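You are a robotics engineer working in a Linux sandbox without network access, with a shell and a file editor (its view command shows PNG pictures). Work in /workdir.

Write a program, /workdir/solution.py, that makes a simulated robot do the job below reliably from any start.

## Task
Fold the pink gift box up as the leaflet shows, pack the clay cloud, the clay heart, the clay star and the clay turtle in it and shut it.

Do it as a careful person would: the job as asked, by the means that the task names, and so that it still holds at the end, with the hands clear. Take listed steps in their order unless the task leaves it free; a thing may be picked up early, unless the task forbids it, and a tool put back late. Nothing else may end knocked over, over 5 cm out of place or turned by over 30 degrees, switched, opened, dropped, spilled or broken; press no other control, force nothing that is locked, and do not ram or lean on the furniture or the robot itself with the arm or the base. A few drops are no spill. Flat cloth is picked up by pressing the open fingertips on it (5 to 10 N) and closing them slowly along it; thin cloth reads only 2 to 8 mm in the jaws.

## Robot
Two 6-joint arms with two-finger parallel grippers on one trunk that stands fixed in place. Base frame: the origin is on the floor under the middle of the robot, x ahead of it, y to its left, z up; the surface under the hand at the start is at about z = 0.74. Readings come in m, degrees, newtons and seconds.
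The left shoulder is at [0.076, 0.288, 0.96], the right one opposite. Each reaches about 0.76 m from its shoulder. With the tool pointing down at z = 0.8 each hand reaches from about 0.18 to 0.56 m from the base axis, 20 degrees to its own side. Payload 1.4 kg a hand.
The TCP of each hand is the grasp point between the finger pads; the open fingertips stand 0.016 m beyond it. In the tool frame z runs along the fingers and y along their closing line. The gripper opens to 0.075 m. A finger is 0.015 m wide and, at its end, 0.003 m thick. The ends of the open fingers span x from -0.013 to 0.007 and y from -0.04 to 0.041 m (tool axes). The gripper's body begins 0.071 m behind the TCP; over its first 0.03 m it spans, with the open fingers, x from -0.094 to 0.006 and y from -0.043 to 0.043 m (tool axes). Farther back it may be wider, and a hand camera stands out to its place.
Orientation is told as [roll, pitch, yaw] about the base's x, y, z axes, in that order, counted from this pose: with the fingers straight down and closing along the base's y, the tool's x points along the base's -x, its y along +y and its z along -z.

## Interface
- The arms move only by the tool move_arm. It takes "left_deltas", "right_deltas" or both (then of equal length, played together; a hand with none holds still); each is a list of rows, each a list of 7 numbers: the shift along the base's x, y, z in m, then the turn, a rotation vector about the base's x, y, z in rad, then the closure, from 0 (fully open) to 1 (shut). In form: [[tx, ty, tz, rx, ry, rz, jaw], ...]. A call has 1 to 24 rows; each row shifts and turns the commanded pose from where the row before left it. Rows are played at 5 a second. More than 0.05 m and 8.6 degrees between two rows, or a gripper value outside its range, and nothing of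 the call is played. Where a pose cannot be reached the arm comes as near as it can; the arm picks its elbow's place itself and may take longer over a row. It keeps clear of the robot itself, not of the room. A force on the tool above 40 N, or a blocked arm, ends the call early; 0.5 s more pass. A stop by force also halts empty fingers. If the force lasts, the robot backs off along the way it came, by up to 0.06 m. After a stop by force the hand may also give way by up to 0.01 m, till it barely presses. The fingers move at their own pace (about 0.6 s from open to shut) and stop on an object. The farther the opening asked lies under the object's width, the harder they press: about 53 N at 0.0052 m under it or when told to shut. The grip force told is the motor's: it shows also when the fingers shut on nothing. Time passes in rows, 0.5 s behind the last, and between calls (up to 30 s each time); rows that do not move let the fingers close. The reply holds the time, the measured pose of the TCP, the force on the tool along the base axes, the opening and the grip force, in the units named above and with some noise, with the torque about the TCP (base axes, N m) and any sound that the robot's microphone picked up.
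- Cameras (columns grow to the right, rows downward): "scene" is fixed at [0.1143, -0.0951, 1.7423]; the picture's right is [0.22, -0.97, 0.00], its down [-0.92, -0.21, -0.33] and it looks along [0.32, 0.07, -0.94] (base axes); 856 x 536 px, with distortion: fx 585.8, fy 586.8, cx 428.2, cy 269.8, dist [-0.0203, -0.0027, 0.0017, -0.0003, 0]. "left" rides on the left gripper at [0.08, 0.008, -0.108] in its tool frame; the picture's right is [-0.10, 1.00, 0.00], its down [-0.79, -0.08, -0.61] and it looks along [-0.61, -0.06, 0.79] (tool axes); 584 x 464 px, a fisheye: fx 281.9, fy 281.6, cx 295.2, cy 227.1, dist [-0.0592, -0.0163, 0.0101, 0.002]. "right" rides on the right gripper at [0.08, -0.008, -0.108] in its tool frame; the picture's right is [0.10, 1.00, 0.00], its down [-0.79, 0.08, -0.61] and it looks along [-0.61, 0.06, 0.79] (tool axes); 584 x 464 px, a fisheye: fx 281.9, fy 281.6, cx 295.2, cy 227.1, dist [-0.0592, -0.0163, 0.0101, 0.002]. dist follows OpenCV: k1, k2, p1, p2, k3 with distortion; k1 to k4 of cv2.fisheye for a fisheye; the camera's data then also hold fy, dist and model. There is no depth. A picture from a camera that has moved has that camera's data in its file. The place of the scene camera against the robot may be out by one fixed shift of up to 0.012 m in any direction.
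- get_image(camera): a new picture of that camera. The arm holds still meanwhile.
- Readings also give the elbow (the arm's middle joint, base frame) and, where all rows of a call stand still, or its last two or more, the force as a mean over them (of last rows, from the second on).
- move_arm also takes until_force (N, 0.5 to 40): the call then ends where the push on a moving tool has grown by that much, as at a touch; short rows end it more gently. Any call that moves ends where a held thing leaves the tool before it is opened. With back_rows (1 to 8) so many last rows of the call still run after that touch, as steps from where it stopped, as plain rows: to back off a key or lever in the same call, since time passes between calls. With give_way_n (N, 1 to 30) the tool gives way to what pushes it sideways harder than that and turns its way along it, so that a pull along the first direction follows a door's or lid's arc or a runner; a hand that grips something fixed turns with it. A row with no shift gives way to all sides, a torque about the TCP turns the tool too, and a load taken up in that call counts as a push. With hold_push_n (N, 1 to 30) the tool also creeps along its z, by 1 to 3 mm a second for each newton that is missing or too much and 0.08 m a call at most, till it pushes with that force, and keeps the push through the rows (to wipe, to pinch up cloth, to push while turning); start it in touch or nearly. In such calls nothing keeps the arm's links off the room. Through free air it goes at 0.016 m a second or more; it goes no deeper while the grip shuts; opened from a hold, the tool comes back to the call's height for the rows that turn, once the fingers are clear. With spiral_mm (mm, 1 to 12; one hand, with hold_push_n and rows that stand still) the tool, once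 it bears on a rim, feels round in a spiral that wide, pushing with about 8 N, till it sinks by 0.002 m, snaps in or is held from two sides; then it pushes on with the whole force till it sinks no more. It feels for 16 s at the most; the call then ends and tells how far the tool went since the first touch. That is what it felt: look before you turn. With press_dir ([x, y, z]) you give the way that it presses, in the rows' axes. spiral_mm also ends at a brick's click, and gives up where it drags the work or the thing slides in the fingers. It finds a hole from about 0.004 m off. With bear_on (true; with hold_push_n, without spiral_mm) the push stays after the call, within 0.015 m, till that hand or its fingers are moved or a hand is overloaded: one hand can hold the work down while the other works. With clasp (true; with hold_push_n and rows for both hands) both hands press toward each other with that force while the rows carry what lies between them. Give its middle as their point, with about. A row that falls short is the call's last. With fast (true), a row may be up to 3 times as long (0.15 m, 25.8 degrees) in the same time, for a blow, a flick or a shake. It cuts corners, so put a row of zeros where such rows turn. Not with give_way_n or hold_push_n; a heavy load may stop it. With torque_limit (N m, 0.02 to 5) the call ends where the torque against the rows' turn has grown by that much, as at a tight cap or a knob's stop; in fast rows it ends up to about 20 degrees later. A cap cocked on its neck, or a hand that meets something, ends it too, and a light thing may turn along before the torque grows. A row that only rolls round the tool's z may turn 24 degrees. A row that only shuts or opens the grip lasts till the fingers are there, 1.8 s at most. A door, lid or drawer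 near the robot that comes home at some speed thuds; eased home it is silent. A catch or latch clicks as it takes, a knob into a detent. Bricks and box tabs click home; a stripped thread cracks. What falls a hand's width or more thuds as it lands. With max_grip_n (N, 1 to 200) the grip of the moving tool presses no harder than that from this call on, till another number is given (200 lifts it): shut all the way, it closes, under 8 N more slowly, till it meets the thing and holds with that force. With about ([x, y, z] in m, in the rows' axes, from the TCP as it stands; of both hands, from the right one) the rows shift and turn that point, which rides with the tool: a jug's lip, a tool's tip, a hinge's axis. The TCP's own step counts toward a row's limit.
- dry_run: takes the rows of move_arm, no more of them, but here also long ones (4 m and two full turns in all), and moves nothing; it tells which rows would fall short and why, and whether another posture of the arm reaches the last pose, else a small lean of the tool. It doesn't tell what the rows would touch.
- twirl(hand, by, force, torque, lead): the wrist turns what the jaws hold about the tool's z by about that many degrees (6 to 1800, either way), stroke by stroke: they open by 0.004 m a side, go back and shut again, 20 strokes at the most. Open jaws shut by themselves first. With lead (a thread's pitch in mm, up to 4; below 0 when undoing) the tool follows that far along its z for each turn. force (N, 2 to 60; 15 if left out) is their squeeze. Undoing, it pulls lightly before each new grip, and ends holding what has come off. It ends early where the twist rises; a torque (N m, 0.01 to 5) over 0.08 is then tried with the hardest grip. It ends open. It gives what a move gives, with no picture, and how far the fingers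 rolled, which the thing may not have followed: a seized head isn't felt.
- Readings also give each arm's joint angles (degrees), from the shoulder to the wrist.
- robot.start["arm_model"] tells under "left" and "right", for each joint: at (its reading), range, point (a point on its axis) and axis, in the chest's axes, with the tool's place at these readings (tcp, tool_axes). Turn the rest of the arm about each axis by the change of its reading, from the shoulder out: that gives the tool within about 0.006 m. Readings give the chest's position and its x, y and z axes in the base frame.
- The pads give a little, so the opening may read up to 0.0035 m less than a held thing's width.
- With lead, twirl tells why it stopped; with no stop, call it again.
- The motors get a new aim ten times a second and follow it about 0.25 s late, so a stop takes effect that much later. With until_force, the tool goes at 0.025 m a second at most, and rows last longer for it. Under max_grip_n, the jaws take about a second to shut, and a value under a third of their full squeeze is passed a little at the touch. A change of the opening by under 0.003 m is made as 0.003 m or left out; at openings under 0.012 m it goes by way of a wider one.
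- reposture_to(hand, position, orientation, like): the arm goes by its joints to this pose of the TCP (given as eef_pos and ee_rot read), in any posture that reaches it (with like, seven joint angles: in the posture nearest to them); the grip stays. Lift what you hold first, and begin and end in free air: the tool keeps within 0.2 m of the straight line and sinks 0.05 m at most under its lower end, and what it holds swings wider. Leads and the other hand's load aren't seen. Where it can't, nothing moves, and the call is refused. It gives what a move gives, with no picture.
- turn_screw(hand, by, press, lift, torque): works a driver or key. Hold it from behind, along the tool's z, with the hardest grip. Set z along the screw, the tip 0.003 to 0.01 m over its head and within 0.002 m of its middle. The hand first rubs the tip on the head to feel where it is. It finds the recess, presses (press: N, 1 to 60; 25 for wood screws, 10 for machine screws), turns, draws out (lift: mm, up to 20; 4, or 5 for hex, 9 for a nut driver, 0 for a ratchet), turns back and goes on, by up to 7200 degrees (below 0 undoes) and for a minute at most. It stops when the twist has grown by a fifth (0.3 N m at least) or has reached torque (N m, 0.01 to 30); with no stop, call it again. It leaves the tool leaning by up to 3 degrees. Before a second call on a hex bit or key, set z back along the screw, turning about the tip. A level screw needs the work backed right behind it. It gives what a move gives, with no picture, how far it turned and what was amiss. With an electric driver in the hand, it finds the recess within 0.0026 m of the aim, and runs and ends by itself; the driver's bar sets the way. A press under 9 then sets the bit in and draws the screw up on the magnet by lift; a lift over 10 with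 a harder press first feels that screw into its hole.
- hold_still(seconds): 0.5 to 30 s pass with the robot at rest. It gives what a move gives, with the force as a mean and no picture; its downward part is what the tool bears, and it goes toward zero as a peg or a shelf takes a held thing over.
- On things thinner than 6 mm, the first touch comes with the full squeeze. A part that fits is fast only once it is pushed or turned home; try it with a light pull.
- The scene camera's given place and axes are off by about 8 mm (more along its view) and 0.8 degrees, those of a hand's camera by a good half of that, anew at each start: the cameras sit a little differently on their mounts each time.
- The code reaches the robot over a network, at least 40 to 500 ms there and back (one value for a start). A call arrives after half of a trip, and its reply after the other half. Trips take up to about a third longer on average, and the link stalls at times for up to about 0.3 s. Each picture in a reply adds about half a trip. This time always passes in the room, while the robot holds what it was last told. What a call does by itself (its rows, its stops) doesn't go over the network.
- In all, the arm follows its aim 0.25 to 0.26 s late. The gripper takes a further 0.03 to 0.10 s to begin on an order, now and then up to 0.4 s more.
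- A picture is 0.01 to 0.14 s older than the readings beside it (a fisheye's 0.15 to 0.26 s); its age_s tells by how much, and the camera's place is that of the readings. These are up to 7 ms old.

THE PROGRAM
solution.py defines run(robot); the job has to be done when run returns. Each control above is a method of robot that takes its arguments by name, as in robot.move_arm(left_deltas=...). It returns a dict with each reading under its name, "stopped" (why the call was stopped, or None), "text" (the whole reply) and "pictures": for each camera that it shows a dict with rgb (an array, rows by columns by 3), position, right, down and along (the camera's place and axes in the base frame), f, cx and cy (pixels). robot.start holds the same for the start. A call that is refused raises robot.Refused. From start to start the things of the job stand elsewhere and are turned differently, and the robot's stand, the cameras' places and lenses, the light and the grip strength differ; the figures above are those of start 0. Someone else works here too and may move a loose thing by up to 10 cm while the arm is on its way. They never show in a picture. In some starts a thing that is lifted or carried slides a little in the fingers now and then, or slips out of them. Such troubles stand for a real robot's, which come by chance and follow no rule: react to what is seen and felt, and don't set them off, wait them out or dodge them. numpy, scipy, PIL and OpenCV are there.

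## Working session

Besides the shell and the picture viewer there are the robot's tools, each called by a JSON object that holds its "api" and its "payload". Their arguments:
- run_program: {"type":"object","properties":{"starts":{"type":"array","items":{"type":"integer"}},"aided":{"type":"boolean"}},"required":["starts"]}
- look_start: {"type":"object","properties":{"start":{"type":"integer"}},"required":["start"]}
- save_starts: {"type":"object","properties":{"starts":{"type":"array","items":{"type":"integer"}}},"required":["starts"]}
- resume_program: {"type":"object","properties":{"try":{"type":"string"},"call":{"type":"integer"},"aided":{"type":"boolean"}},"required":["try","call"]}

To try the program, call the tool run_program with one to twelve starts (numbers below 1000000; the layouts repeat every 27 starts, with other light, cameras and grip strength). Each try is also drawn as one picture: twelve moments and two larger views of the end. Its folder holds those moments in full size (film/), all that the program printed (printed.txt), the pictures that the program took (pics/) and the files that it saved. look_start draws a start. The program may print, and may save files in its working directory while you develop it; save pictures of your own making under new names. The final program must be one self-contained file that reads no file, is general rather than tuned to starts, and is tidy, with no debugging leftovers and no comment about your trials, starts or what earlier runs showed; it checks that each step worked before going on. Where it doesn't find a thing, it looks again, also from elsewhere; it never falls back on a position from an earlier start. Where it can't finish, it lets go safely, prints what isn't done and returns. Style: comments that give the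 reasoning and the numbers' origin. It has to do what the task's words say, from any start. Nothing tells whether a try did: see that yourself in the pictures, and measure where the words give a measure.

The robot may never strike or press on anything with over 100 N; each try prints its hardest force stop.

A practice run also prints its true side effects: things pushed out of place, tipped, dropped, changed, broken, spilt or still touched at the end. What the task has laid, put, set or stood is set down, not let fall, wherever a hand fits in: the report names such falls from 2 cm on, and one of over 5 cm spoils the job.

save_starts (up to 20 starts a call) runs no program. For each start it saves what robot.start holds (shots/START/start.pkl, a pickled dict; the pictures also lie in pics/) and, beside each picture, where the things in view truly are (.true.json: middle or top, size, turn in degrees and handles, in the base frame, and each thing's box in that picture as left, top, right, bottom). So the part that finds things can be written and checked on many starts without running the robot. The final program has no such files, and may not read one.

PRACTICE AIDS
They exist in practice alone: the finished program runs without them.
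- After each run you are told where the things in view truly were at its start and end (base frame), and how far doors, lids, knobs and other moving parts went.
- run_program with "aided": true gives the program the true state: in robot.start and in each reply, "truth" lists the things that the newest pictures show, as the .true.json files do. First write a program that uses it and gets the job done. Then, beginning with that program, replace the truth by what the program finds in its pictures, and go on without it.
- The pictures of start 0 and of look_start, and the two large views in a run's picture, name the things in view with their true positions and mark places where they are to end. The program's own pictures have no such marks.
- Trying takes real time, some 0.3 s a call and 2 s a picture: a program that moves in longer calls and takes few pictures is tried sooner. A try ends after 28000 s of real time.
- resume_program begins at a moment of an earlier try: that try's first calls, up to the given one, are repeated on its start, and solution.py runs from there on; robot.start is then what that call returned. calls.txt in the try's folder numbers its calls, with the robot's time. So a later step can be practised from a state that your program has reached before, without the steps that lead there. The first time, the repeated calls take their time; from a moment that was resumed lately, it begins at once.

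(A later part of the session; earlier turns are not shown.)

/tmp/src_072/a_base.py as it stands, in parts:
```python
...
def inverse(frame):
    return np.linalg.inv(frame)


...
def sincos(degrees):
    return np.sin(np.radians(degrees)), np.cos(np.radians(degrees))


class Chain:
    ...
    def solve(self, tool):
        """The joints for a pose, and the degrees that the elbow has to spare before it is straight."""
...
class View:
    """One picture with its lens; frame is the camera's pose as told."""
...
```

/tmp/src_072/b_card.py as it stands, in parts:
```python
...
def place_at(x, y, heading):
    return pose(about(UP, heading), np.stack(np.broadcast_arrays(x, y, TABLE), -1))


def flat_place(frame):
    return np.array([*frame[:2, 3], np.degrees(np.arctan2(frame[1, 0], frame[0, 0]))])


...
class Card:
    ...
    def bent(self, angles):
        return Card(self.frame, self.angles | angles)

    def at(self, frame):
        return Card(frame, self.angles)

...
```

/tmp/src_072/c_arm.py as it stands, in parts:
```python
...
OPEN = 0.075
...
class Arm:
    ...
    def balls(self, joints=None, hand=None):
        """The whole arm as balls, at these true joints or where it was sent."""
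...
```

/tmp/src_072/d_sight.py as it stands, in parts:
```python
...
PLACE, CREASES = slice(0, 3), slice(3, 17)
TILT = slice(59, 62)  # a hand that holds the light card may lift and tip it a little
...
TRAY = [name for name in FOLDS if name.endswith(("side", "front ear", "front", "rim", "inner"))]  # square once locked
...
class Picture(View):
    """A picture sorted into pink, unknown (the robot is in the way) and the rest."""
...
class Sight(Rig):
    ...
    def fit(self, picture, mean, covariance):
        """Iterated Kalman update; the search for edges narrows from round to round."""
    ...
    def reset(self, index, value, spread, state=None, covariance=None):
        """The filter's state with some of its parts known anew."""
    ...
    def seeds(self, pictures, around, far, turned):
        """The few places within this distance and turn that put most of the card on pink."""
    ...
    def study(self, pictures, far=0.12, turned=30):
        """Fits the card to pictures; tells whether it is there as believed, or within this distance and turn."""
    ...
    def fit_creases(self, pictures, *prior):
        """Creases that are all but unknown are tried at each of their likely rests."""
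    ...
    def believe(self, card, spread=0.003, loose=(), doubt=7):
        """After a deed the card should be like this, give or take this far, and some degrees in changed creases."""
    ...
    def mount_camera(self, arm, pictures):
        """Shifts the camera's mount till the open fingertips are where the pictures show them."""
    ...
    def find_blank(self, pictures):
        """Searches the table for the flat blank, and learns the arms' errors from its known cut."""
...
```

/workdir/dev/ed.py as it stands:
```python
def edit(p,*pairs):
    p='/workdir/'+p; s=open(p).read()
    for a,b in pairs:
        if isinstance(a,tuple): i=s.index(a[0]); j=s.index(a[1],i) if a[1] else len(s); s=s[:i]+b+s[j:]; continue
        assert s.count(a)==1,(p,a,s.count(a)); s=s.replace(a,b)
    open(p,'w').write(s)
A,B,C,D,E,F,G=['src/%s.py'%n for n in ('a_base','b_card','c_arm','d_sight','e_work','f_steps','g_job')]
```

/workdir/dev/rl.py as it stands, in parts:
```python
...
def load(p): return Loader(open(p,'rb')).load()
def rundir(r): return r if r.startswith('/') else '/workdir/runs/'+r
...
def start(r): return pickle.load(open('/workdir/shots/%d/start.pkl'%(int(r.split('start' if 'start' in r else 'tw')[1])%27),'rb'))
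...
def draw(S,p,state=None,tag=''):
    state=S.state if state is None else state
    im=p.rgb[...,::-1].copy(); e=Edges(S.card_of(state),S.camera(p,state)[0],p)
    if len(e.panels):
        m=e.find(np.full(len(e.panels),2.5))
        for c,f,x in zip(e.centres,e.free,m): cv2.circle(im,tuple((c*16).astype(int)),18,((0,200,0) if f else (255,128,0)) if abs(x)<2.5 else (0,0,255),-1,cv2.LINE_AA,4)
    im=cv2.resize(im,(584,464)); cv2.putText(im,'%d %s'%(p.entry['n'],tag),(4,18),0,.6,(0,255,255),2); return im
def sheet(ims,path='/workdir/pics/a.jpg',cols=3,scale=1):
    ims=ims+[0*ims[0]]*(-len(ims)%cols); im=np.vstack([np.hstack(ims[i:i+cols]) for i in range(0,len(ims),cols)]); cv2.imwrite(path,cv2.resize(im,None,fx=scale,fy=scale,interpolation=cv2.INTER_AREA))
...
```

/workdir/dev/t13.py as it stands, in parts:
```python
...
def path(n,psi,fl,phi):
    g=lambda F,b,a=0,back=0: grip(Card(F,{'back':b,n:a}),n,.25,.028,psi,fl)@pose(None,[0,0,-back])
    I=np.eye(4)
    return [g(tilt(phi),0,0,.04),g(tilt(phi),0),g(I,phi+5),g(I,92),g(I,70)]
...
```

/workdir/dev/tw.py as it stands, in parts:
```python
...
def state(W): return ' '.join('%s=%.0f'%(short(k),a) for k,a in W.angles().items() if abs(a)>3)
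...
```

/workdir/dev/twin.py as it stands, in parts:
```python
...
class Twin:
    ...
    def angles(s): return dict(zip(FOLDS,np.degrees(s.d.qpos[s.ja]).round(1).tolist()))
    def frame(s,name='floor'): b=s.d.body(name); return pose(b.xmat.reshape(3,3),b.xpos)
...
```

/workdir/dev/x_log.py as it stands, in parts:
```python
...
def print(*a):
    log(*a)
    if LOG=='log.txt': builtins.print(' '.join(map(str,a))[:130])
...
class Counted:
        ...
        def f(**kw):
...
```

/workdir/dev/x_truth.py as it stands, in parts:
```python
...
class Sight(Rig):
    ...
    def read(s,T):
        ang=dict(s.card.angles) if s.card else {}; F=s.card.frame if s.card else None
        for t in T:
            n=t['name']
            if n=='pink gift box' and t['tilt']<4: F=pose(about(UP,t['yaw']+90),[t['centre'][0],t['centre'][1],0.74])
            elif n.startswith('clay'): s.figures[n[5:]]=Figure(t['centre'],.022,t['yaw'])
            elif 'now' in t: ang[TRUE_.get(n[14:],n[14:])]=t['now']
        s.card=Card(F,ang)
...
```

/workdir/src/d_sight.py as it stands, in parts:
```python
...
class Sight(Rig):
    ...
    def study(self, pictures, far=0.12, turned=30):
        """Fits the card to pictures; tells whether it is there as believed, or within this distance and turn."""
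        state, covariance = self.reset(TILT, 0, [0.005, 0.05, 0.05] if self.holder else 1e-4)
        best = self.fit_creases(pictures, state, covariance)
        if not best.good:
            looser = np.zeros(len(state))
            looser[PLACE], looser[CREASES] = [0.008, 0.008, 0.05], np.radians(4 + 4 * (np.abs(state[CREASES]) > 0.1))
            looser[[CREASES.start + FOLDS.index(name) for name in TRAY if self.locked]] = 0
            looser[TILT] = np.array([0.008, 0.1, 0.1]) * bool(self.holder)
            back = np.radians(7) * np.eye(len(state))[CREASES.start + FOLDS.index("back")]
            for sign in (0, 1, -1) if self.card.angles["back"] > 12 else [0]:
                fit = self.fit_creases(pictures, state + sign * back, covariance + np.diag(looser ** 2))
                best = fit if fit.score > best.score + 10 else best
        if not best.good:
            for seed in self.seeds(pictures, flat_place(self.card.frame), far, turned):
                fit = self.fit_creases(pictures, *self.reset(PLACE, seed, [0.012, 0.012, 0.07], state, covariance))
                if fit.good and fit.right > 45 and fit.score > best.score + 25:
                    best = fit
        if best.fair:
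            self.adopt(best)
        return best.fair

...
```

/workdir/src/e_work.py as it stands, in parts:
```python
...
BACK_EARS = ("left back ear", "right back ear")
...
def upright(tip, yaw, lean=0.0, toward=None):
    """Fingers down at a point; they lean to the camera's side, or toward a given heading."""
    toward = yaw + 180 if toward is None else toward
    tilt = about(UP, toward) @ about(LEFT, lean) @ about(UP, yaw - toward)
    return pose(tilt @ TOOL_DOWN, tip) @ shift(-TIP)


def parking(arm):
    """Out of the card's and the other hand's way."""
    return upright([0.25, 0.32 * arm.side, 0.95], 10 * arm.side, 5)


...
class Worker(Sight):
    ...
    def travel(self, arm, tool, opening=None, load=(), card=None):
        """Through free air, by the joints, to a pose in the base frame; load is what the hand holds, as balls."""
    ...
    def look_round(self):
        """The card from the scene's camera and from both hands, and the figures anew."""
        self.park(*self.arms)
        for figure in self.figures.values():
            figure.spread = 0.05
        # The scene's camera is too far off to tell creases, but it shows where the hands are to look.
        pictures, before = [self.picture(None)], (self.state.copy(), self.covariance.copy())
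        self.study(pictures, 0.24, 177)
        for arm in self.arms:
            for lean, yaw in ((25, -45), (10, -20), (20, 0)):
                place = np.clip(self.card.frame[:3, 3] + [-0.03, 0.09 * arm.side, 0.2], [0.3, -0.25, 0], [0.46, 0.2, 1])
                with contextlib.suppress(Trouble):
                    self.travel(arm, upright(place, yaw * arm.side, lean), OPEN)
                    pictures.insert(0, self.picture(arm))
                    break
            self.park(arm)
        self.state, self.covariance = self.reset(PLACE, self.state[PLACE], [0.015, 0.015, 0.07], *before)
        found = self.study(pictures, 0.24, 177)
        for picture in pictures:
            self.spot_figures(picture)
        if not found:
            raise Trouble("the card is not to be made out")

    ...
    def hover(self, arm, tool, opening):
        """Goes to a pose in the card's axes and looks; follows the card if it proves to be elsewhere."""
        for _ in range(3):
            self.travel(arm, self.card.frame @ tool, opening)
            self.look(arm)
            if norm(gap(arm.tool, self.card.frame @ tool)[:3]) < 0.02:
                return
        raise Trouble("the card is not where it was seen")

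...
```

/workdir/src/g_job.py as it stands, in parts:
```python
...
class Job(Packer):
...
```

{"api": "run_program", "payload": {"starts": [2,12,17,21], "aided": true}}

```text
start 2: the program ran to its end; ended at 525 s after 290 calls; force stops 0; side effects: none; picture: runs/074_start2/film.png
truly, at the start (base frame, m): pink gift box middle [0.339, -0.055, 0.741], turned -101.0 degrees; clay cloud middle [0.514, 0.209, 0.749], turned 104.0 degrees; pink gift box inside top [0.341, -0.055, 0.743], turned -101.0 degrees; clay heart middle [0.359, 0.214, 0.749], turned -60.0 degrees; clay star middle [0.741, -0.218, 0.749], turned 155.0 degrees; clay turtle middle [0.514, -0.263, 0.749], turned -30.0 degrees; pink gift box right side middle [0.32, -0.155, 0.741], turned to -0.0 degrees (shut 90.0, open 0.0); pink gift box right back ear middle [0.425, -0.175, 0.741], turned to 0.0 degrees (shut 90.0, open 0.0); pink gift box right front ear middle [0.214, -0.134, 0.741], turned to -0.0 degrees (shut 90.0, open 0.0)
truly, at the end (base frame, m): pink gift box middle [0.342, -0.057, 0.742], turned -101.0 degrees; clay cloud middle [0.245, 0.348, 0.749], turned 116.0 degrees; pink gift box inside top [0.344, -0.058, 0.743], turned -101.0 degrees; clay heart middle [0.322, 0.394, 0.749], turned -80.0 degrees; clay star middle [0.403, 0.402, 0.749], turned -32.0 degrees; clay turtle middle [0.376, 0.347, 0.749], turned -122.0 degrees; pink gift box right side middle [0.323, -0.158, 0.742], turned to 0.0 degrees (shut 90.0, open 0.0); pink gift box right front ear middle [0.218, -0.138, 0.742], turned to 0.0 degrees (shut 90.0, open 0.0); pink gift box right back ear middle [0.428, -0.178, 0.742], turned to 0.0 degrees (shut 90.0, open 0.0);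 pink gift box left front ear middle [0.256, 0.063, 0.742], turned to 0.0 degrees (shut 90.0, open 0.0); pink gift box front wall middle [0.237, -0.038, 0.742], turned to 0.0 degrees (shut 90.0, open 0.0); pink gift box wall top middle [0.208, -0.032, 0.742], turned to -0.0 degrees (shut 90.0, open 0.0); pink gift box inner wall middle [0.18, -0.027, 0.742], turned to -0.0 degrees (shut 90.0, open 0.0); pink gift box back wall middle [0.448, -0.077, 0.742], turned to 0.0 degrees (shut 90.0, open 0.0); pink gift box right lid wing middle [0.534, -0.187, 0.742], turned to 0.0 degrees (shut 90.0, open 0.0); pink gift box left side middle [0.361, 0.043, 0.742], turned to 0.0 degrees (shut 90.0, open 0.0)
truly, parts that move: pink gift box right side turns from 90 (shut) to 0 (open) degrees: -0 at the start, -0 to -0 on the way, 0 at the end; pink gift box right back ear turns from 90 (shut) to 0 (open) degrees: 0 at the start, 0 to 0 on the way, 0 at the end; pink gift box right front ear turns from 90 (shut) to 0 (open) degrees: -0 at the start, -0 to -0 on the way, 0 at the end; pink gift box left front ear turns from 90 (shut) to 0 (open) degrees: -0 at the start, -0 to -0 on the way, 0 at the end; pink gift box left side turns from 90 (shut) to 0 (open) degrees: -0 at the start, -0 to -0 on the way, 0 at the end; pink gift box inner wall turns from 90 (shut) to 0 (open) degrees: 0 at the start, 0 to 0 on the way, -0 at the end; pink gift box wall top turns from 90 (shut) to 0 (open) degrees: -0 at the start, -0 to -0 on the way, -0 at the end; pink gift box front wall turns from 90 (shut) to 0 (open) degrees: -0 at the start, -0 to -0 on the way, 0 at the end
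heart held room 29 lean 38 beyond 31 pull 60 moved 55 [66 38 38 65 66 45 45]
cloud held room 31 lean 38 beyond 33 pull 60 moved 80 [66 66 15 14 14 45 45]
star rake room 256 lean 52 beyond 5 pull 140 moved 144 [14 14 14 14 14 45 45]
turtle rake room 64 lean 36 beyond 28 pull 40 moved 55 [45 21 15 15 15 46 46]
The box is folded, packed and shut.

start 12: the program ran to its end; ended at 563 s after 309 calls; force stops 0; side effects: none; picture: runs/074_start12/film.png
truly, at the start (base frame, m): pink gift box middle [0.406, -0.143, 0.741], turned -85.0 degrees; clay cloud middle [0.368, 0.254, 0.749], turned 153.0 degrees; pink gift box inside top [0.408, -0.143, 0.743], turned -85.0 degrees; clay heart middle [0.412, 0.124, 0.749], turned 179.0 degrees; clay star middle [0.576, -0.316, 0.749], turned 61.0 degrees; clay turtle middle [0.459, -0.327, 0.749], turned 26.0 degrees; pink gift box left front ear middle [0.291, -0.05, 0.741], turned to -0.0 degrees (shut 90.0, open 0.0); pink gift box right front ear middle [0.307, -0.253, 0.741], turned to -0.0 degrees (shut 90.0, open 0.0); pink gift box left side middle [0.398, -0.041, 0.741], turned to -0.0 degrees (shut 90.0, open 0.0); pink gift box right side middle [0.414, -0.245, 0.741], turned to -0.0 degrees (shut 90.0, open 0.0); pink gift box front wall middle [0.299, -0.152, 0.741], turned to -0.0 degrees (shut 90.0, open 0.0); pink gift box wall top middle [0.27, -0.154, 0.741], turned to -0.0 degrees (shut 90.0, open 0.0); pink gift box inner wall middle [0.242, -0.156, 0.741], turned to 0.0 degrees (shut 90.0, open 0.0); pink gift box right back ear middle [0.521, -0.236, 0.741], turned to 0.0 degrees (shut 90.0, open 0.0); pink gift box left back ear middle [0.504, -0.033, 0.741], turned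 to 0.0 degrees (shut 90.0, open 0.0); pink gift box back wall middle [0.513, -0.134, 0.741], turned to -0.0 degrees (shut 90.0, open 0.0)
truly, at the end (base frame, m): pink gift box middle [0.406, -0.143, 0.741], turned -85.0 degrees; clay cloud middle [0.253, 0.358, 0.749], turned 142.0 degrees; pink gift box inside top [0.408, -0.143, 0.743], turned -85.0 degrees; clay heart middle [0.313, 0.403, 0.749], turned 54.0 degrees; clay star middle [0.388, 0.402, 0.749], turned -92.0 degrees; clay turtle middle [0.252, 0.039, 0.749], turned 177.0 degrees; pink gift box right front ear middle [0.307, -0.253, 0.741], turned to -0.0 degrees (shut 90.0, open 0.0); pink gift box inner wall middle [0.242, -0.156, 0.741], turned to 0.0 degrees (shut 90.0, open 0.0); pink gift box wall top middle [0.27, -0.154, 0.741], turned to -0.0 degrees (shut 90.0, open 0.0); pink gift box front wall middle [0.299, -0.152, 0.741], turned to -0.0 degrees (shut 90.0, open 0.0); pink gift box right side middle [0.414, -0.245, 0.741], turned to -0.0 degrees (shut 90.0, open 0.0); pink gift box left front ear middle [0.291, -0.05, 0.741], turned to -0.0 degrees (shut 90.0, open 0.0); pink gift box right back ear middle [0.521, -0.236, 0.741], turned to 0.0 degrees (shut 90.0, open 0.0); pink gift box left side middle [0.398, -0.041, 0.741], turned to -0.0 degrees (shut 90.0, open 0.0); pink gift box back wall middle [0.513, -0.134, 0.741], turned to -0.0 degrees (shut 90.0, open 0.0); box leaflet middle [0.643, 0.276, 0.873], turned -83.0 degrees
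truly, parts that move: pink gift box left front ear turns from 90 (shut) to 0 (open) degrees: -0 at the start, -0 to -0 on the way, -0 at the end; pink gift box right front ear turns from 90 (shut) to 0 (open) degrees: -0 at the start, -0 to -0 on the way, -0 at the end; pink gift box left side turns from 90 (shut) to 0 (open) degrees: -0 at the start, -0 to -0 on the way, -0 at the end; pink gift box right side turns from 90 (shut) to 0 (open) degrees: -0 at the start, -0 to -0 on the way, -0 at the end; pink gift box front wall turns from 90 (shut) to 0 (open) degrees: -0 at the start, -0 to -0 on the way, -0 at the end; pink gift box wall top turns from 90 (shut) to 0 (open) degrees: -0 at the start, -0 to -0 on the way, -0 at the end; pink gift box inner wall turns from 90 (shut) to 0 (open) degrees: 0 at the start, 0 to 0 on the way, 0 at the end; pink gift box right back ear turns from 90 (shut) to 0 (open) degrees: 0 at the start, 0 to 0 on the way, 0 at the end
cloud held room 26 lean 38 beyond 28 pull 40 moved 56 [29 22 22 66 66 46 46]
heart held room 30 lean 38 beyond 28 pull 40 moved 40 [66 33 33 66 66 46 46]
T stopped in row 5 (left hand): the held thing left the tool; the commanded pose is now the measured one
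X turtle there is no room for the left hand
The box is folded, packed and shut.

start 17: the program ran to its end; ended at 626 s after 290 calls; force stops 0; side effects: none; picture: runs/074_start17/film.png
truly, at the start (base frame, m): pink gift box middle [0.313, -0.11, 0.741], turned -106.0 degrees; clay cloud middle [0.481, 0.097, 0.749], turned -7.0 degrees; pink gift box inside top [0.315, -0.11, 0.743], turned -106.0 degrees; clay heart middle [0.399, 0.048, 0.749], turned -7.0 degrees; clay star middle [0.595, -0.299, 0.749], turned 74.0 degrees; clay turtle middle [0.248, -0.301, 0.749], turned -80.0 degrees; pink gift box right side middle [0.285, -0.208, 0.741], turned to -0.0 degrees (shut 90.0, open 0.0); pink gift box right back ear middle [0.388, -0.237, 0.741], turned to 0.0 degrees (shut 90.0, open 0.0); pink gift box left front ear middle [0.238, 0.018, 0.741], turned to -0.0 degrees (shut 90.0, open 0.0); pink gift box right front ear middle [0.182, -0.178, 0.741], turned to -0.0 degrees (shut 90.0, open 0.0); pink gift box left side middle [0.341, -0.012, 0.741], turned to -0.0 degrees (shut 90.0, open 0.0); pink gift box back wall middle [0.416, -0.139, 0.741], turned to -0.0 degrees (shut 90.0, open 0.0); pink gift box front wall middle [0.21, -0.08, 0.741], turned to -0.0 degrees (shut 90.0, open 0.0); pink gift box right lid wing middle [0.492, -0.257, 0.741], turned to 0.0 degrees (shut 90.0, open 0.0); pink gift box wall top middle [0.182, -0.072, 0.741], turned to -0.0 degrees (shut 90.0, open 0.0); pink gift box inner wall middle [0.155, -0.064, 0.741], turned to 0.0 degrees (shut 90.0, open 0.0)
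truly, at the end (base frame, m): pink gift box middle [0.313, -0.11, 0.741], turned -106.0 degrees; clay cloud middle [0.344, 0.347, 0.749], turned -7.0 degrees; pink gift box inside top [0.315, -0.11, 0.743], turned -106.0 degrees; clay heart middle [0.265, 0.299, 0.749], turned 97.0 degrees; clay star middle [0.417, 0.349, 0.749], turned 26.0 degrees; clay turtle middle [0.47, 0.298, 0.749], turned 32.0 degrees; pink gift box right side middle [0.285, -0.208, 0.741], turned to -0.0 degrees (shut 90.0, open 0.0); pink gift box right front ear middle [0.182, -0.178, 0.741], turned to -0.0 degrees (shut 90.0, open 0.0); pink gift box right back ear middle [0.388, -0.237, 0.741], turned to 0.0 degrees (shut 90.0, open 0.0); pink gift box front wall middle [0.21, -0.08, 0.741], turned to -0.0 degrees (shut 90.0, open 0.0); pink gift box back wall middle [0.416, -0.139, 0.741], turned to -0.0 degrees (shut 90.0, open 0.0); pink gift box wall top middle [0.182, -0.072, 0.741], turned to -0.0 degrees (shut 90.0, open 0.0); pink gift box right lid wing middle [0.492, -0.257, 0.741], turned to 0.0 degrees (shut 90.0, open 0.0); pink gift box inner wall middle [0.155, -0.064, 0.741], turned to 0.0 degrees (shut 90.0, open 0.0); pink gift box left front ear middle [0.238, 0.018, 0.741], turned to -0.0 degrees (shut 90.0, open 0.0); pink gift box lid middle [0.514, -0.168, 0.741], turned to 0.0 degrees (shut 90.0, open 0.0)
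truly, parts that move: pink gift box right side turns from 90 (shut) to 0 (open) degrees: -0 at the start, -0 to -0 on the way, -0 at the end; pink gift box right back ear turns from 90 (shut) to 0 (open) degrees: 0 at the start, 0 to 0 on the way, 0 at the end; pink gift box left front ear turns from 90 (shut) to 0 (open) degrees: -0 at the start, -0 to -0 on the way, -0 at the end; pink gift box right front ear turns from 90 (shut) to 0 (open) degrees: -0 at the start, -0 to -0 on the way, -0 at the end; pink gift box left side turns from 90 (shut) to 0 (open) degrees: -0 at the start, -0 to -0 on the way, -0 at the end; pink gift box back wall turns from 90 (shut) to 0 (open) degrees: -0 at the start, -0 to -0 on the way, -0 at the end; pink gift box front wall turns from 90 (shut) to 0 (open) degrees: -0 at the start, -0 to -0 on the way, -0 at the end; pink gift box right lid wing turns from 90 (shut) to 0 (open) degrees: 0 at the start, 0 to 0 on the way, 0 at the end
cloud held room 15 lean 38 beyond 19 pull 80 moved 96 [66 66 14 14 14 44 44]
heart held room 28 lean 38 beyond 18 pull 80 moved 76 [66 34 34 65 66 48 44]
turtle held room 20 lean 38 beyond 10 pull 60 moved 56 [66 32 32 66 66 47 44]
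The box is folded, packed and shut.

start 21: the program ran to its end; ended at 591 s after 321 calls; force stops 0; side effects: none; picture: runs/074_start21/film.png
truly, at the start (base frame, m): pink gift box middle [0.367, -0.116, 0.741], turned -82.0 degrees; clay cloud middle [0.311, 0.134, 0.749], turned 121.0 degrees; pink gift box inside top [0.369, -0.116, 0.743], turned -82.0 degrees; clay heart middle [0.462, 0.165, 0.749], turned -142.0 degrees; clay star middle [0.402, -0.269, 0.749], turned -61.0 degrees; clay turtle middle [0.553, -0.316, 0.749], turned 120.0 degrees; pink gift box left front ear middle [0.247, -0.029, 0.741], turned to -0.0 degrees (shut 90.0, open 0.0); pink gift box left side middle [0.353, -0.015, 0.741], turned to -0.0 degrees (shut 90.0, open 0.0); pink gift box front wall middle [0.261, -0.13, 0.741], turned to -0.0 degrees (shut 90.0, open 0.0); pink gift box wall top middle [0.232, -0.134, 0.741], turned to -0.0 degrees (shut 90.0, open 0.0); pink gift box inner wall middle [0.204, -0.138, 0.741], turned to 0.0 degrees (shut 90.0, open 0.0); pink gift box right front ear middle [0.274, -0.231, 0.741], turned to -0.0 degrees (shut 90.0, open 0.0); pink gift box left back ear middle [0.459, 0.0, 0.741], turned to 0.0 degrees (shut 90.0, open 0.0); pink gift box right side middle [0.381, -0.217, 0.741], turned to -0.0 degrees (shut 90.0, open 0.0); pink gift box back wall middle [0.473, -0.101, 0.741], turned to -0.0 degrees (shut 90.0, open 0.0); pink gift box right back ear middle [0.487, -0.202, 0.741], turned to 0.0 degrees (shut 90.0, open 0.0)
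truly, at the end (base frame, m): pink gift box middle [0.363, -0.128, 0.742], turned -83.0 degrees; clay cloud middle [0.252, 0.342, 0.749], turned 73.0 degrees; pink gift box inside top [0.364, -0.128, 0.743], turned -83.0 degrees; clay heart middle [0.326, 0.389, 0.749], turned 12.0 degrees; clay star middle [0.405, 0.393, 0.749], turned 71.0 degrees; clay turtle middle [0.33, 0.317, 0.749], turned -117.0 degrees; pink gift box right front ear middle [0.269, -0.243, 0.742], turned to 0.0 degrees (shut 90.0, open 0.0); pink gift box right side middle [0.375, -0.229, 0.742], turned to -0.2 degrees (shut 90.0, open 0.0); pink gift box wall top middle [0.227, -0.145, 0.742], turned to 0.0 degrees (shut 90.0, open 0.0); pink gift box front wall middle [0.256, -0.141, 0.742], turned to -0.0 degrees (shut 90.0, open 0.0); pink gift box inner wall middle [0.199, -0.149, 0.742], turned to -0.0 degrees (shut 90.0, open 0.0); pink gift box right back ear middle [0.481, -0.216, 0.742], turned to 0.1 degrees (shut 90.0, open 0.0); pink gift box left front ear middle [0.243, -0.04, 0.742], turned to 0.0 degrees (shut 90.0, open 0.0); pink gift box back wall middle [0.469, -0.114, 0.742], turned to -0.0 degrees (shut 90.0, open 0.0); pink gift box left side middle [0.35, -0.027, 0.742], turned to 0.0 degrees (shut 90.0, open 0.0); pink gift box right lid wing middle [0.585, -0.192, 0.742], turned to 0.0 degrees (shut 90.0, open 0.0)
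truly, parts that move: pink gift box left front ear turns from 90 (shut) to 0 (open) degrees: -0 at the start, -0 to -0 on the way, 0 at the end; pink gift box left side turns from 90 (shut) to 0 (open) degrees: -0 at the start, -0 to -0 on the way, 0 at the end; pink gift box front wall turns from 90 (shut) to 0 (open) degrees: -0 at the start, -0 to -0 on the way, -0 at the end; pink gift box wall top turns from 90 (shut) to 0 (open) degrees: -0 at the start, -0 to -0 on the way, 0 at the end; pink gift box inner wall turns from 90 (shut) to 0 (open) degrees: 0 at the start, 0 to 0 on the way, -0 at the end; pink gift box right front ear turns from 90 (shut) to 0 (open) degrees: -0 at the start, -0 to -0 on the way, 0 at the end; pink gift box left back ear turns from 90 (shut) to 0 (open) degrees: 0 at the start, 0 to 0 on the way, 0 at the end; pink gift box right side turns from 90 (shut) to 0 (open) degrees: -0 at the start, -0.2 to -0 on the way, -0.2 at the end
heart rake room 62 lean 40 beyond 21 pull 40 moved 49 [21 15 15 15 15 45 45]
cloud rake room 52 lean 44 beyond 25 pull 40 moved 63 [15 15 15 15 15 45 45]
turtle held room 43 lean 38 beyond 24 pull 40 moved 38 [66 36 36 66 66 46 46]
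The box is folded, packed and shut.
```

```bash
cd /workdir; dev/build.sh final; sed -n 1,75p src/d_sight.py; sed -n '/^class Arm/,/def solve/p' src/c_arm.py; cat runs/072_start108/pics/573_left.json | head -c 700
```

```text
# ---------------------------------------------------------------------------
# Seeing. One Kalman filter holds the card's place and creases together with
# the errors of the arms' readings and of the cameras' places. It is fed with
# the edges of the pink card, which each picture is searched for near where
# the filter expects them.
# ---------------------------------------------------------------------------
PLACE, CREASES = slice(0, 3), slice(3, 17)
TILT = slice(59, 62)  # a hand that holds the light card may lift and tip it a little
# For each hand: lasting errors of the joints, errors of this posture only, and the camera's mount.
ERRORS = {"left": slice(17, 35), "right": slice(35, 53), "scene": slice(53, 59)}
POSTURE = np.radians([0.12, 0.15, 0.15, 0.35, 0.35, 0.35])
HAND_SPREAD = [*np.radians([1.8, 1.2, 1.2, 3.3, 3, 3]), *POSTURE, *[0.0013] * 3, *[0.006] * 3]
SPREAD = np.array([0.015, 0.015, 0.07, *[0.004] * 14, *HAND_SPREAD * 2, *[0.008] * 3, *[0.014] * 3, *[1e-4] * 3])
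FIGURES = ("cloud", "heart", "star", "turtle")
FIGURE_HEIGHT = 0.018
TABLE_HUE = np.array([0.1, 0, -0.1])  # log of its colours over green; the cameras' casts add up to 0.08
EDGE_ON = 0.1  # sine of the angle under which a panel is too thin to show its colour
# Where creases may have come to rest when their step went wrong; those that are worked together are tried together.
RESTS = {("front", "rim", "inner"): [(0, 0, 0), (22, 0, 0), (45, 0, 0), (45, 30, 20), (55, 60, 55), (90, 85, 95)],
         ("back", "lid"): [(0, 0), (18, 0), (35, 0), (50, 0), (20, 45), (45, 25), (45, 50), (70, 70), (88, 90)]}
RESTS |= {(name,): [-8, 15, 40, 65, 88] for name in FOLDS if name not in sum(RESTS, ())}
TRAY = [name for name in FOLDS if name.endswith(("side", "front ear", "front", "rim", "inner"))]  # square once locked


def lineage(name):
    return [name] + lineage(PANELS[name].parent) if name else []


CARRIED_BY = np.array([[fold in lineage(name) for fold in FOLDS] for name in NAMES])


def sample(image, pixels, outside):
    return cv2.remap(image.astype("float32"), pixels.astype("float32"), None, cv2.INTER_LINEAR, borderValue=outside)


def balanced(rgb):
    """Takes a camera's colour cast out: most of what is light and nearly grey is the table, whose hue is known."""
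    light = rgb[::4, ::4].reshape(-1, 3) + 4
    light = light[light.max(1) > 0.5 * np.percentile(light, 88)]
    hues = np.log(light / light[:, 1:2]) - TABLE_HUE
    plain = hues[(np.abs(hues) < 0.15).all(1)]
    return rgb * np.exp(-np.median(plain, 0), dtype="float32") if len(plain) > 500 else rgb


def twists(axes, pivots):
    """For turns about these axes: the turn, and the speed of the point at the origin."""
    return np.hstack([axes, np.cross(pivots, axes)])


class Picture(View):
    """A picture sorted into pink, unknown (the robot is in the way) and the rest."""

    def __init__(self, picture, arm, blockers):
        super().__init__(picture)
        self.arm, self.joints = arm, arm and arm.joints
        self.errors = ERRORS[arm.name if arm else "scene"]
        rgb = balanced(cv2.GaussianBlur(self.rgb.astype("float32"), (0, 0), 0.8))
        self.magenta = rgb @ np.float32([1, -2, 1])
        red, green, blue = np.moveaxis(np.log(rgb + 4), -1, 0)
        # In log colour, red + blue - 2 green is 0.39 on the card and 0 on the table; blue - red is 0.22 on the cloud.
        vivid = np.ptp(rgb, axis=-1) > 14
        self.colours = {"heart": vivid & (red - green > 0.95), "star": vivid & (green - blue > 0.65) & (red > green),
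                        "turtle": vivid & (green - red > 0.2) & (green - blue > 0.2),
                        "cloud": (rgb[..., 2] - rgb[..., 0] > 7) & (blue - red > 0.1) & (green - blue < 0.1)}
        self.pink = vivid & (red + blue - 2 * green > 0.22) & (red - green > 0.18) & ~self.colours["heart"]
        self.bright = bright = rgb.max(-1)
        coloured = self.pink | np.any(list(self.colours.values()), 0)
        self.dark = (bright < 0.36 * np.percentile(bright, 88)) & ~coloured
        arms, near = np.zeros((2, *bright.shape), "uint8")
        for *place, radius in moved(blockers, inverse(self.frame)):
            if place[2] > 0.03:
                scale = self.focal[0] / (norm(place) if self.fisheye else place[2])
                centre = tuple(map(int, self.project(np.array(place))))
class Arm:
    def __init__(self, name, start):
        self.name = name
        self.side = 1 if name == "left" else -1
        self.chain = Chain(start["arm_model"][name], np.array(start["chest position"]))
        self.offsets = np.zeros(6)  # true joints minus read joints
        self.trim = np.zeros(6)  # what the command needs besides, as learnt from the readings
        self.note(start)
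        self.mount = inverse(self.reading) @ View(start["pictures"][name]).frame
        self.wanted_opening = OPEN
        self.restart(self.reading)
        self.doubts = []

    def note(self, reply):
        angles = Rotation.from_euler("xyz", reply[self.name + "_ee_rot"], degrees=True)
        self.reading = pose(angles.as_matrix() @ TOOL_DOWN, reply[self.name + "_eef_pos"])
        self.joints = self.chain.solve(self.reading)[0]
        self.opening, self.grip = reply[self.name + "_opening"], reply[self.name + "_gripper_force"]

    def restart(self, command):
        """After a stop, the next rows count from about this pose."""
        self.command = command
        self.goal = self.loaded = self.joints
        self.way = np.zeros(6)
        self.force, self.point = np.zeros(3), TIP
        self.doubts = [1, 1, 1 / 2, 1 / 3]

    def rebase(self):
        """In free air the tool is where it was sent. That shows it if the robot has cut rows short unnoticed."""
        miss = gap(self.chain.forward(self.goal)[0], self.reading)
        if norm(miss * [1, 1, 1, 0.2, 0.2, 0.2]) > 0.011:
            self.doubts = [1, 1 / 2, 1 / 3]
        if self.doubts:
            miss *= self.doubts.pop(0)
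            self.command = pose(turn(miss[3:]) @ self.command[:3, :3], self.command[:3, 3] + miss[:3])

    @property
    def tool(self):
        return self.chain.forward(self.joints + self.offsets)[0]

    @property
    def aim(self):
        return Aim(self.chain.forward(self.goal + self.offsets)[0], self.force, self.point, self.wanted_opening)

    def solve(self, tool):
{"position": [0.3084, 0.1009, 1.0213], "right": [0.7788, 0.626, 0.0397], "down": [0.2576, -0.377, 0.8897], "along": [0.5719, -0.6827, -0.4548], "f": 281.9, "cx": 295.2, "cy": 227.1, "fy": 281.6, "dist": [-0.0592, -0.0163, 0.0101, 0.002], "model": "fisheye", "age_s": 0.233}
```

```bash
cd /workdir; cat > dev/replay.py <<'E'
"""replays pictures of a clean run: S=begin(run) does the survey from its pictures; P(S,run,name) loads one"""
exec(open('/workdir/dev/rl.py').read()); import json,os
def raw(r,f):
    p=json.load(open(f'{rundir(r)}/pics/{f}.json')); p['rgb']=cv2.imread(f'{rundir(r)}/pics/{f}.png')[...,::-1].copy(); return p
def P(S,r,f):
    p=raw(r,f); a={'left':S.left,'right':S.right}.get(f.split('_')[1])
    for b in S.arms: b.joints=b.solve(parking(b))[0]-b.offsets; b.opening=OPEN
    if a: a.joints=a.chain.solve(View(p).frame@inverse(a.nominal))[0]
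    q=Picture(p,a,np.vstack([b.balls() for b in S.arms if b is not a])); q.entry=dict(n=int(f.split('_')[0])); return q
def begin(r):
    S=Job(types.SimpleNamespace(start=start(r)))
    for a in S.arms: a.nominal=a.mount
    F=sorted(os.path.basename(f)[:-4] for f in glob.glob(rundir(r)+'/pics/*.png'))[3:16]; ps=[P(S,r,f) for f in F]
    for a in S.arms: S.mount_camera(a,[p for p in ps if p.arm is a])
    S.find_blank(ps[:2]+ps[7:]+ps[2:7]); return S
E
cat > /tmp/q3.py <<'E'
exec(open('/workdir/dev/replay.py').read())
r='072_start108'; S=begin(r); print(flat_place(S.card.frame)); S.heard='click'
c=S.card.bent(dict.fromkeys(TRAY,90)|dict.fromkeys(BACK_EARS,86)|{'back':3}).at(place_at(.41,-.11,90)); S.believe(c,.02,['front','rim','inner'],30)
ims=[]
for tr in (('570_scene','573_left','577_right'),('589_scene','592_left','596_right')):
    ps=[P(S,r,tr[0])]; before=S.state.copy(),S.covariance.copy()
    print('scene',S.study(ps,.24,177),flat_place(S.card.frame),[np.round(s*[1,1,57.3],2) for s in S.seeds(ps,flat_place(S.card.frame),.24,177)])
    ps=[P(S,r,f) for f in tr[::-1]]
    S.state,S.covariance=S.reset(PLACE,S.state[PLACE],[.015,.015,.07],*before)
    for seed in S.seeds(ps,flat_place(S.card.frame),.24,177):
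        st,cv=S.reset(TILT,0,1e-4); f=S.fit_creases(ps,*S.reset(PLACE,seed,[.012,.012,.07],st,cv)); print(np.round(seed*[1,1,57.3],2),f.right,f.wrong,f.state[PLACE]*[1,1,57.3])
    print('all',S.study(ps,.24,177),flat_place(S.card.frame),{k:round(v) for k,v in S.card.angles.items() if 'back' in k})
    ims+=[draw(S,p) for p in ps]
    S.believe(S.card,.02,['back',*BACK_EARS],30)
sheet(ims)
E
python3 /tmp/q3.py
```

```text
[ 0.34 -0.08  1.61]
scene False [ 0.41 -0.11 90.  ] [array([  0.25,  -0.07, 237.02]), array([  0.25,  -0.07, 219.02]), array([  0.25,  -0.07, -57.  ])]
[  0.27  -0.09 255.02] 165 220.5 [  0.26  -0.08 265.5 ]
[  0.25  -0.11 267.02] 137 183.5 [  0.25  -0.11 267.02]
[  0.25  -0.11 -87.01] 141 192.5 [  0.25  -0.11 -87.01]
all False [ 0.41 -0.11 90.  ] {'back': 3, 'left back ear': 86, 'right back ear': 86}
scene False [ 0.41 -0.11 90.  ] [array([  0.25,  -0.07, 237.02]), array([  0.25,  -0.07, 219.02]), array([  0.27,  -0.09, 231.02])]
[  0.27  -0.11 261.02] 147 190.0 [  0.27  -0.11 261.02]
[  0.25  -0.11 -87.01] 138 188.0 [  0.25  -0.11 -87.01]
[  0.25  -0.09 267.02] 168 184.0 [  0.25  -0.09 267.02]
all False [ 0.41 -0.11 90.  ] {'back': 3, 'left back ear': 86, 'right back ear': 86}
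```

View /workdir/pics/a.jpg

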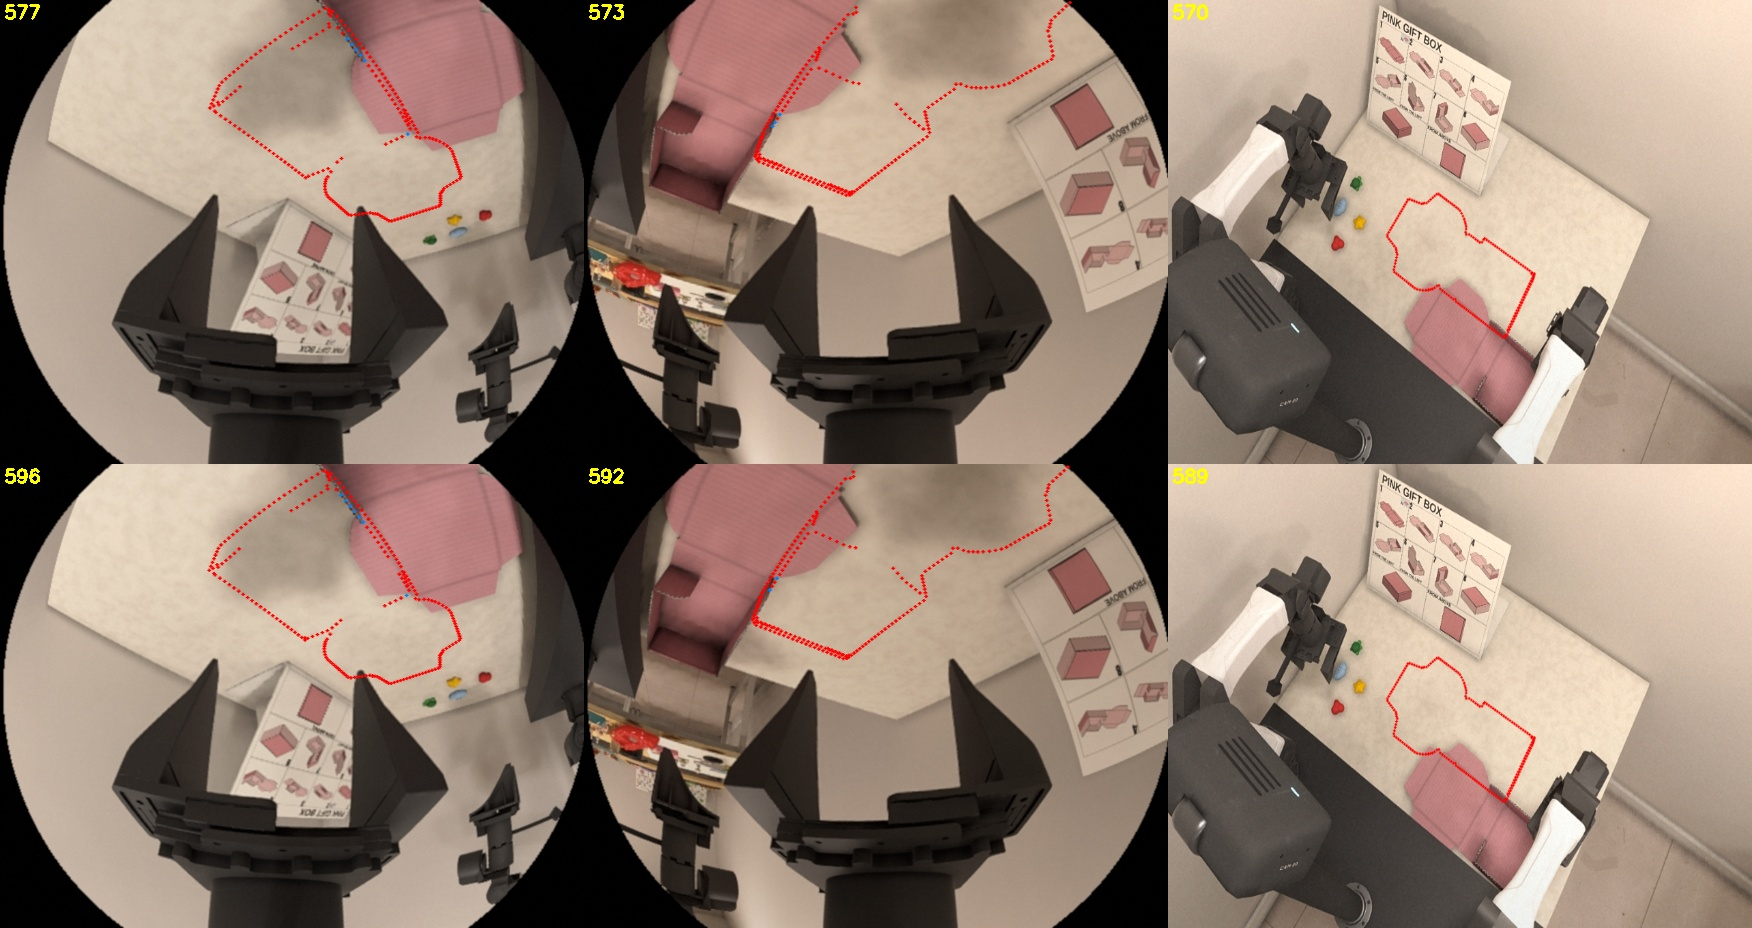

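```bash
cd /workdir; cat > /tmp/e1.py <<'X'
exec(open('/workdir/dev/ed.py').read())
edit(D,("""        for _ in range(3):
            found.append(places[scores.argmax()])
""","""        for number in range(3 + 2 * (turned > 90)):
            if number == 3:
                # Turned end for end, the card covers much the same ground.
                scores[sincos(places[:, 2] - found[0][2])[1] > 0] = -np.inf
            found.append(places[scores.argmax()])
"""),
("""                if fit.good and fit.right > 45 and fit.score > best.score + 25:
""","""                if fit.fair and fit.right > (45 if fit.good else 250) and fit.score > best.score + 25:
"""))
edit(E,("""                place = np.clip(self.card.frame[:3, 3] + [-0.03, 0.09 * arm.side, 0.2], [0.3, -0.25, 0], [0.46, 0.2, 1])
                with contextlib.suppress(Trouble):
                    self.travel(arm, upright(place, yaw * arm.side, lean), OPEN)
""","""                # After a failure the hands look from elsewhere.
                *astray, turned = self.fickle * self.chance.uniform(-1, 1, 4) * [0.12, 0.12, 0.04, 60]
                place = np.clip(self.card.frame[:3, 3] + [-0.03, 0.09 * arm.side, 0.2], [0.3, -0.25, 0], [0.46, 0.2, 1])
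                with contextlib.suppress(Trouble):
                    self.travel(arm, upright(place + astray, yaw * arm.side + turned, lean), OPEN)
"""))
X
python3 /tmp/e1.py; time python3 /tmp/q3.py
```

```text
[ 0.34 -0.08  1.61]
scene False [ 0.41 -0.11 90.  ] [array([  0.25,  -0.07, 237.02]), array([  0.25,  -0.07, 219.02]), array([  0.25,  -0.07, -57.  ]), array([  0.23,  -0.17, 111.01]), array([  0.25,  -0.07, 141.01])]
[  0.27  -0.09 255.02] 165 220.5 [  0.26  -0.08 265.5 ]
[  0.25  -0.11 267.02] 137 183.5 [  0.25  -0.11 267.02]
[  0.25  -0.11 -87.01] 141 192.5 [  0.25  -0.11 -87.01]
[  0.25  -0.09 159.01] 132 227.5 [  0.25  -0.09 159.01]
[  0.25  -0.07 147.01] 98 222.0 [  0.25  -0.07 147.01]
all False [ 0.41 -0.11 90.  ] {'back': 3, 'left back ear': 86, 'right back ear': 86}
scene False [ 0.41 -0.11 90.  ] [array([  0.25,  -0.07, 237.02]), array([  0.25,  -0.07, 219.02]), array([  0.27,  -0.09, 231.02]), array([  0.23,  -0.17, 111.01]), array([  0.25,  -0.07, 141.01])]
[  0.27  -0.11 261.02] 147 190.0 [  0.27  -0.11 261.02]
[  0.25  -0.11 -87.01] 138 188.0 [  0.25  -0.11 -87.01]
[  0.25  -0.09 267.02] 168 184.0 [  0.25  -0.09 267.02]
[  0.25  -0.09 165.01] 121 192.5 [  0.25  -0.09 165.01]
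[  0.25  -0.07 153.01] 82 218.0 [  0.25  -0.07 153.01]
all False [ 0.41 -0.11 90.  ] {'back': 3, 'left back ear': 86, 'right back ear': 86}
real	4m14.456s
user	4m13.209s
sys	0m2.045s
```

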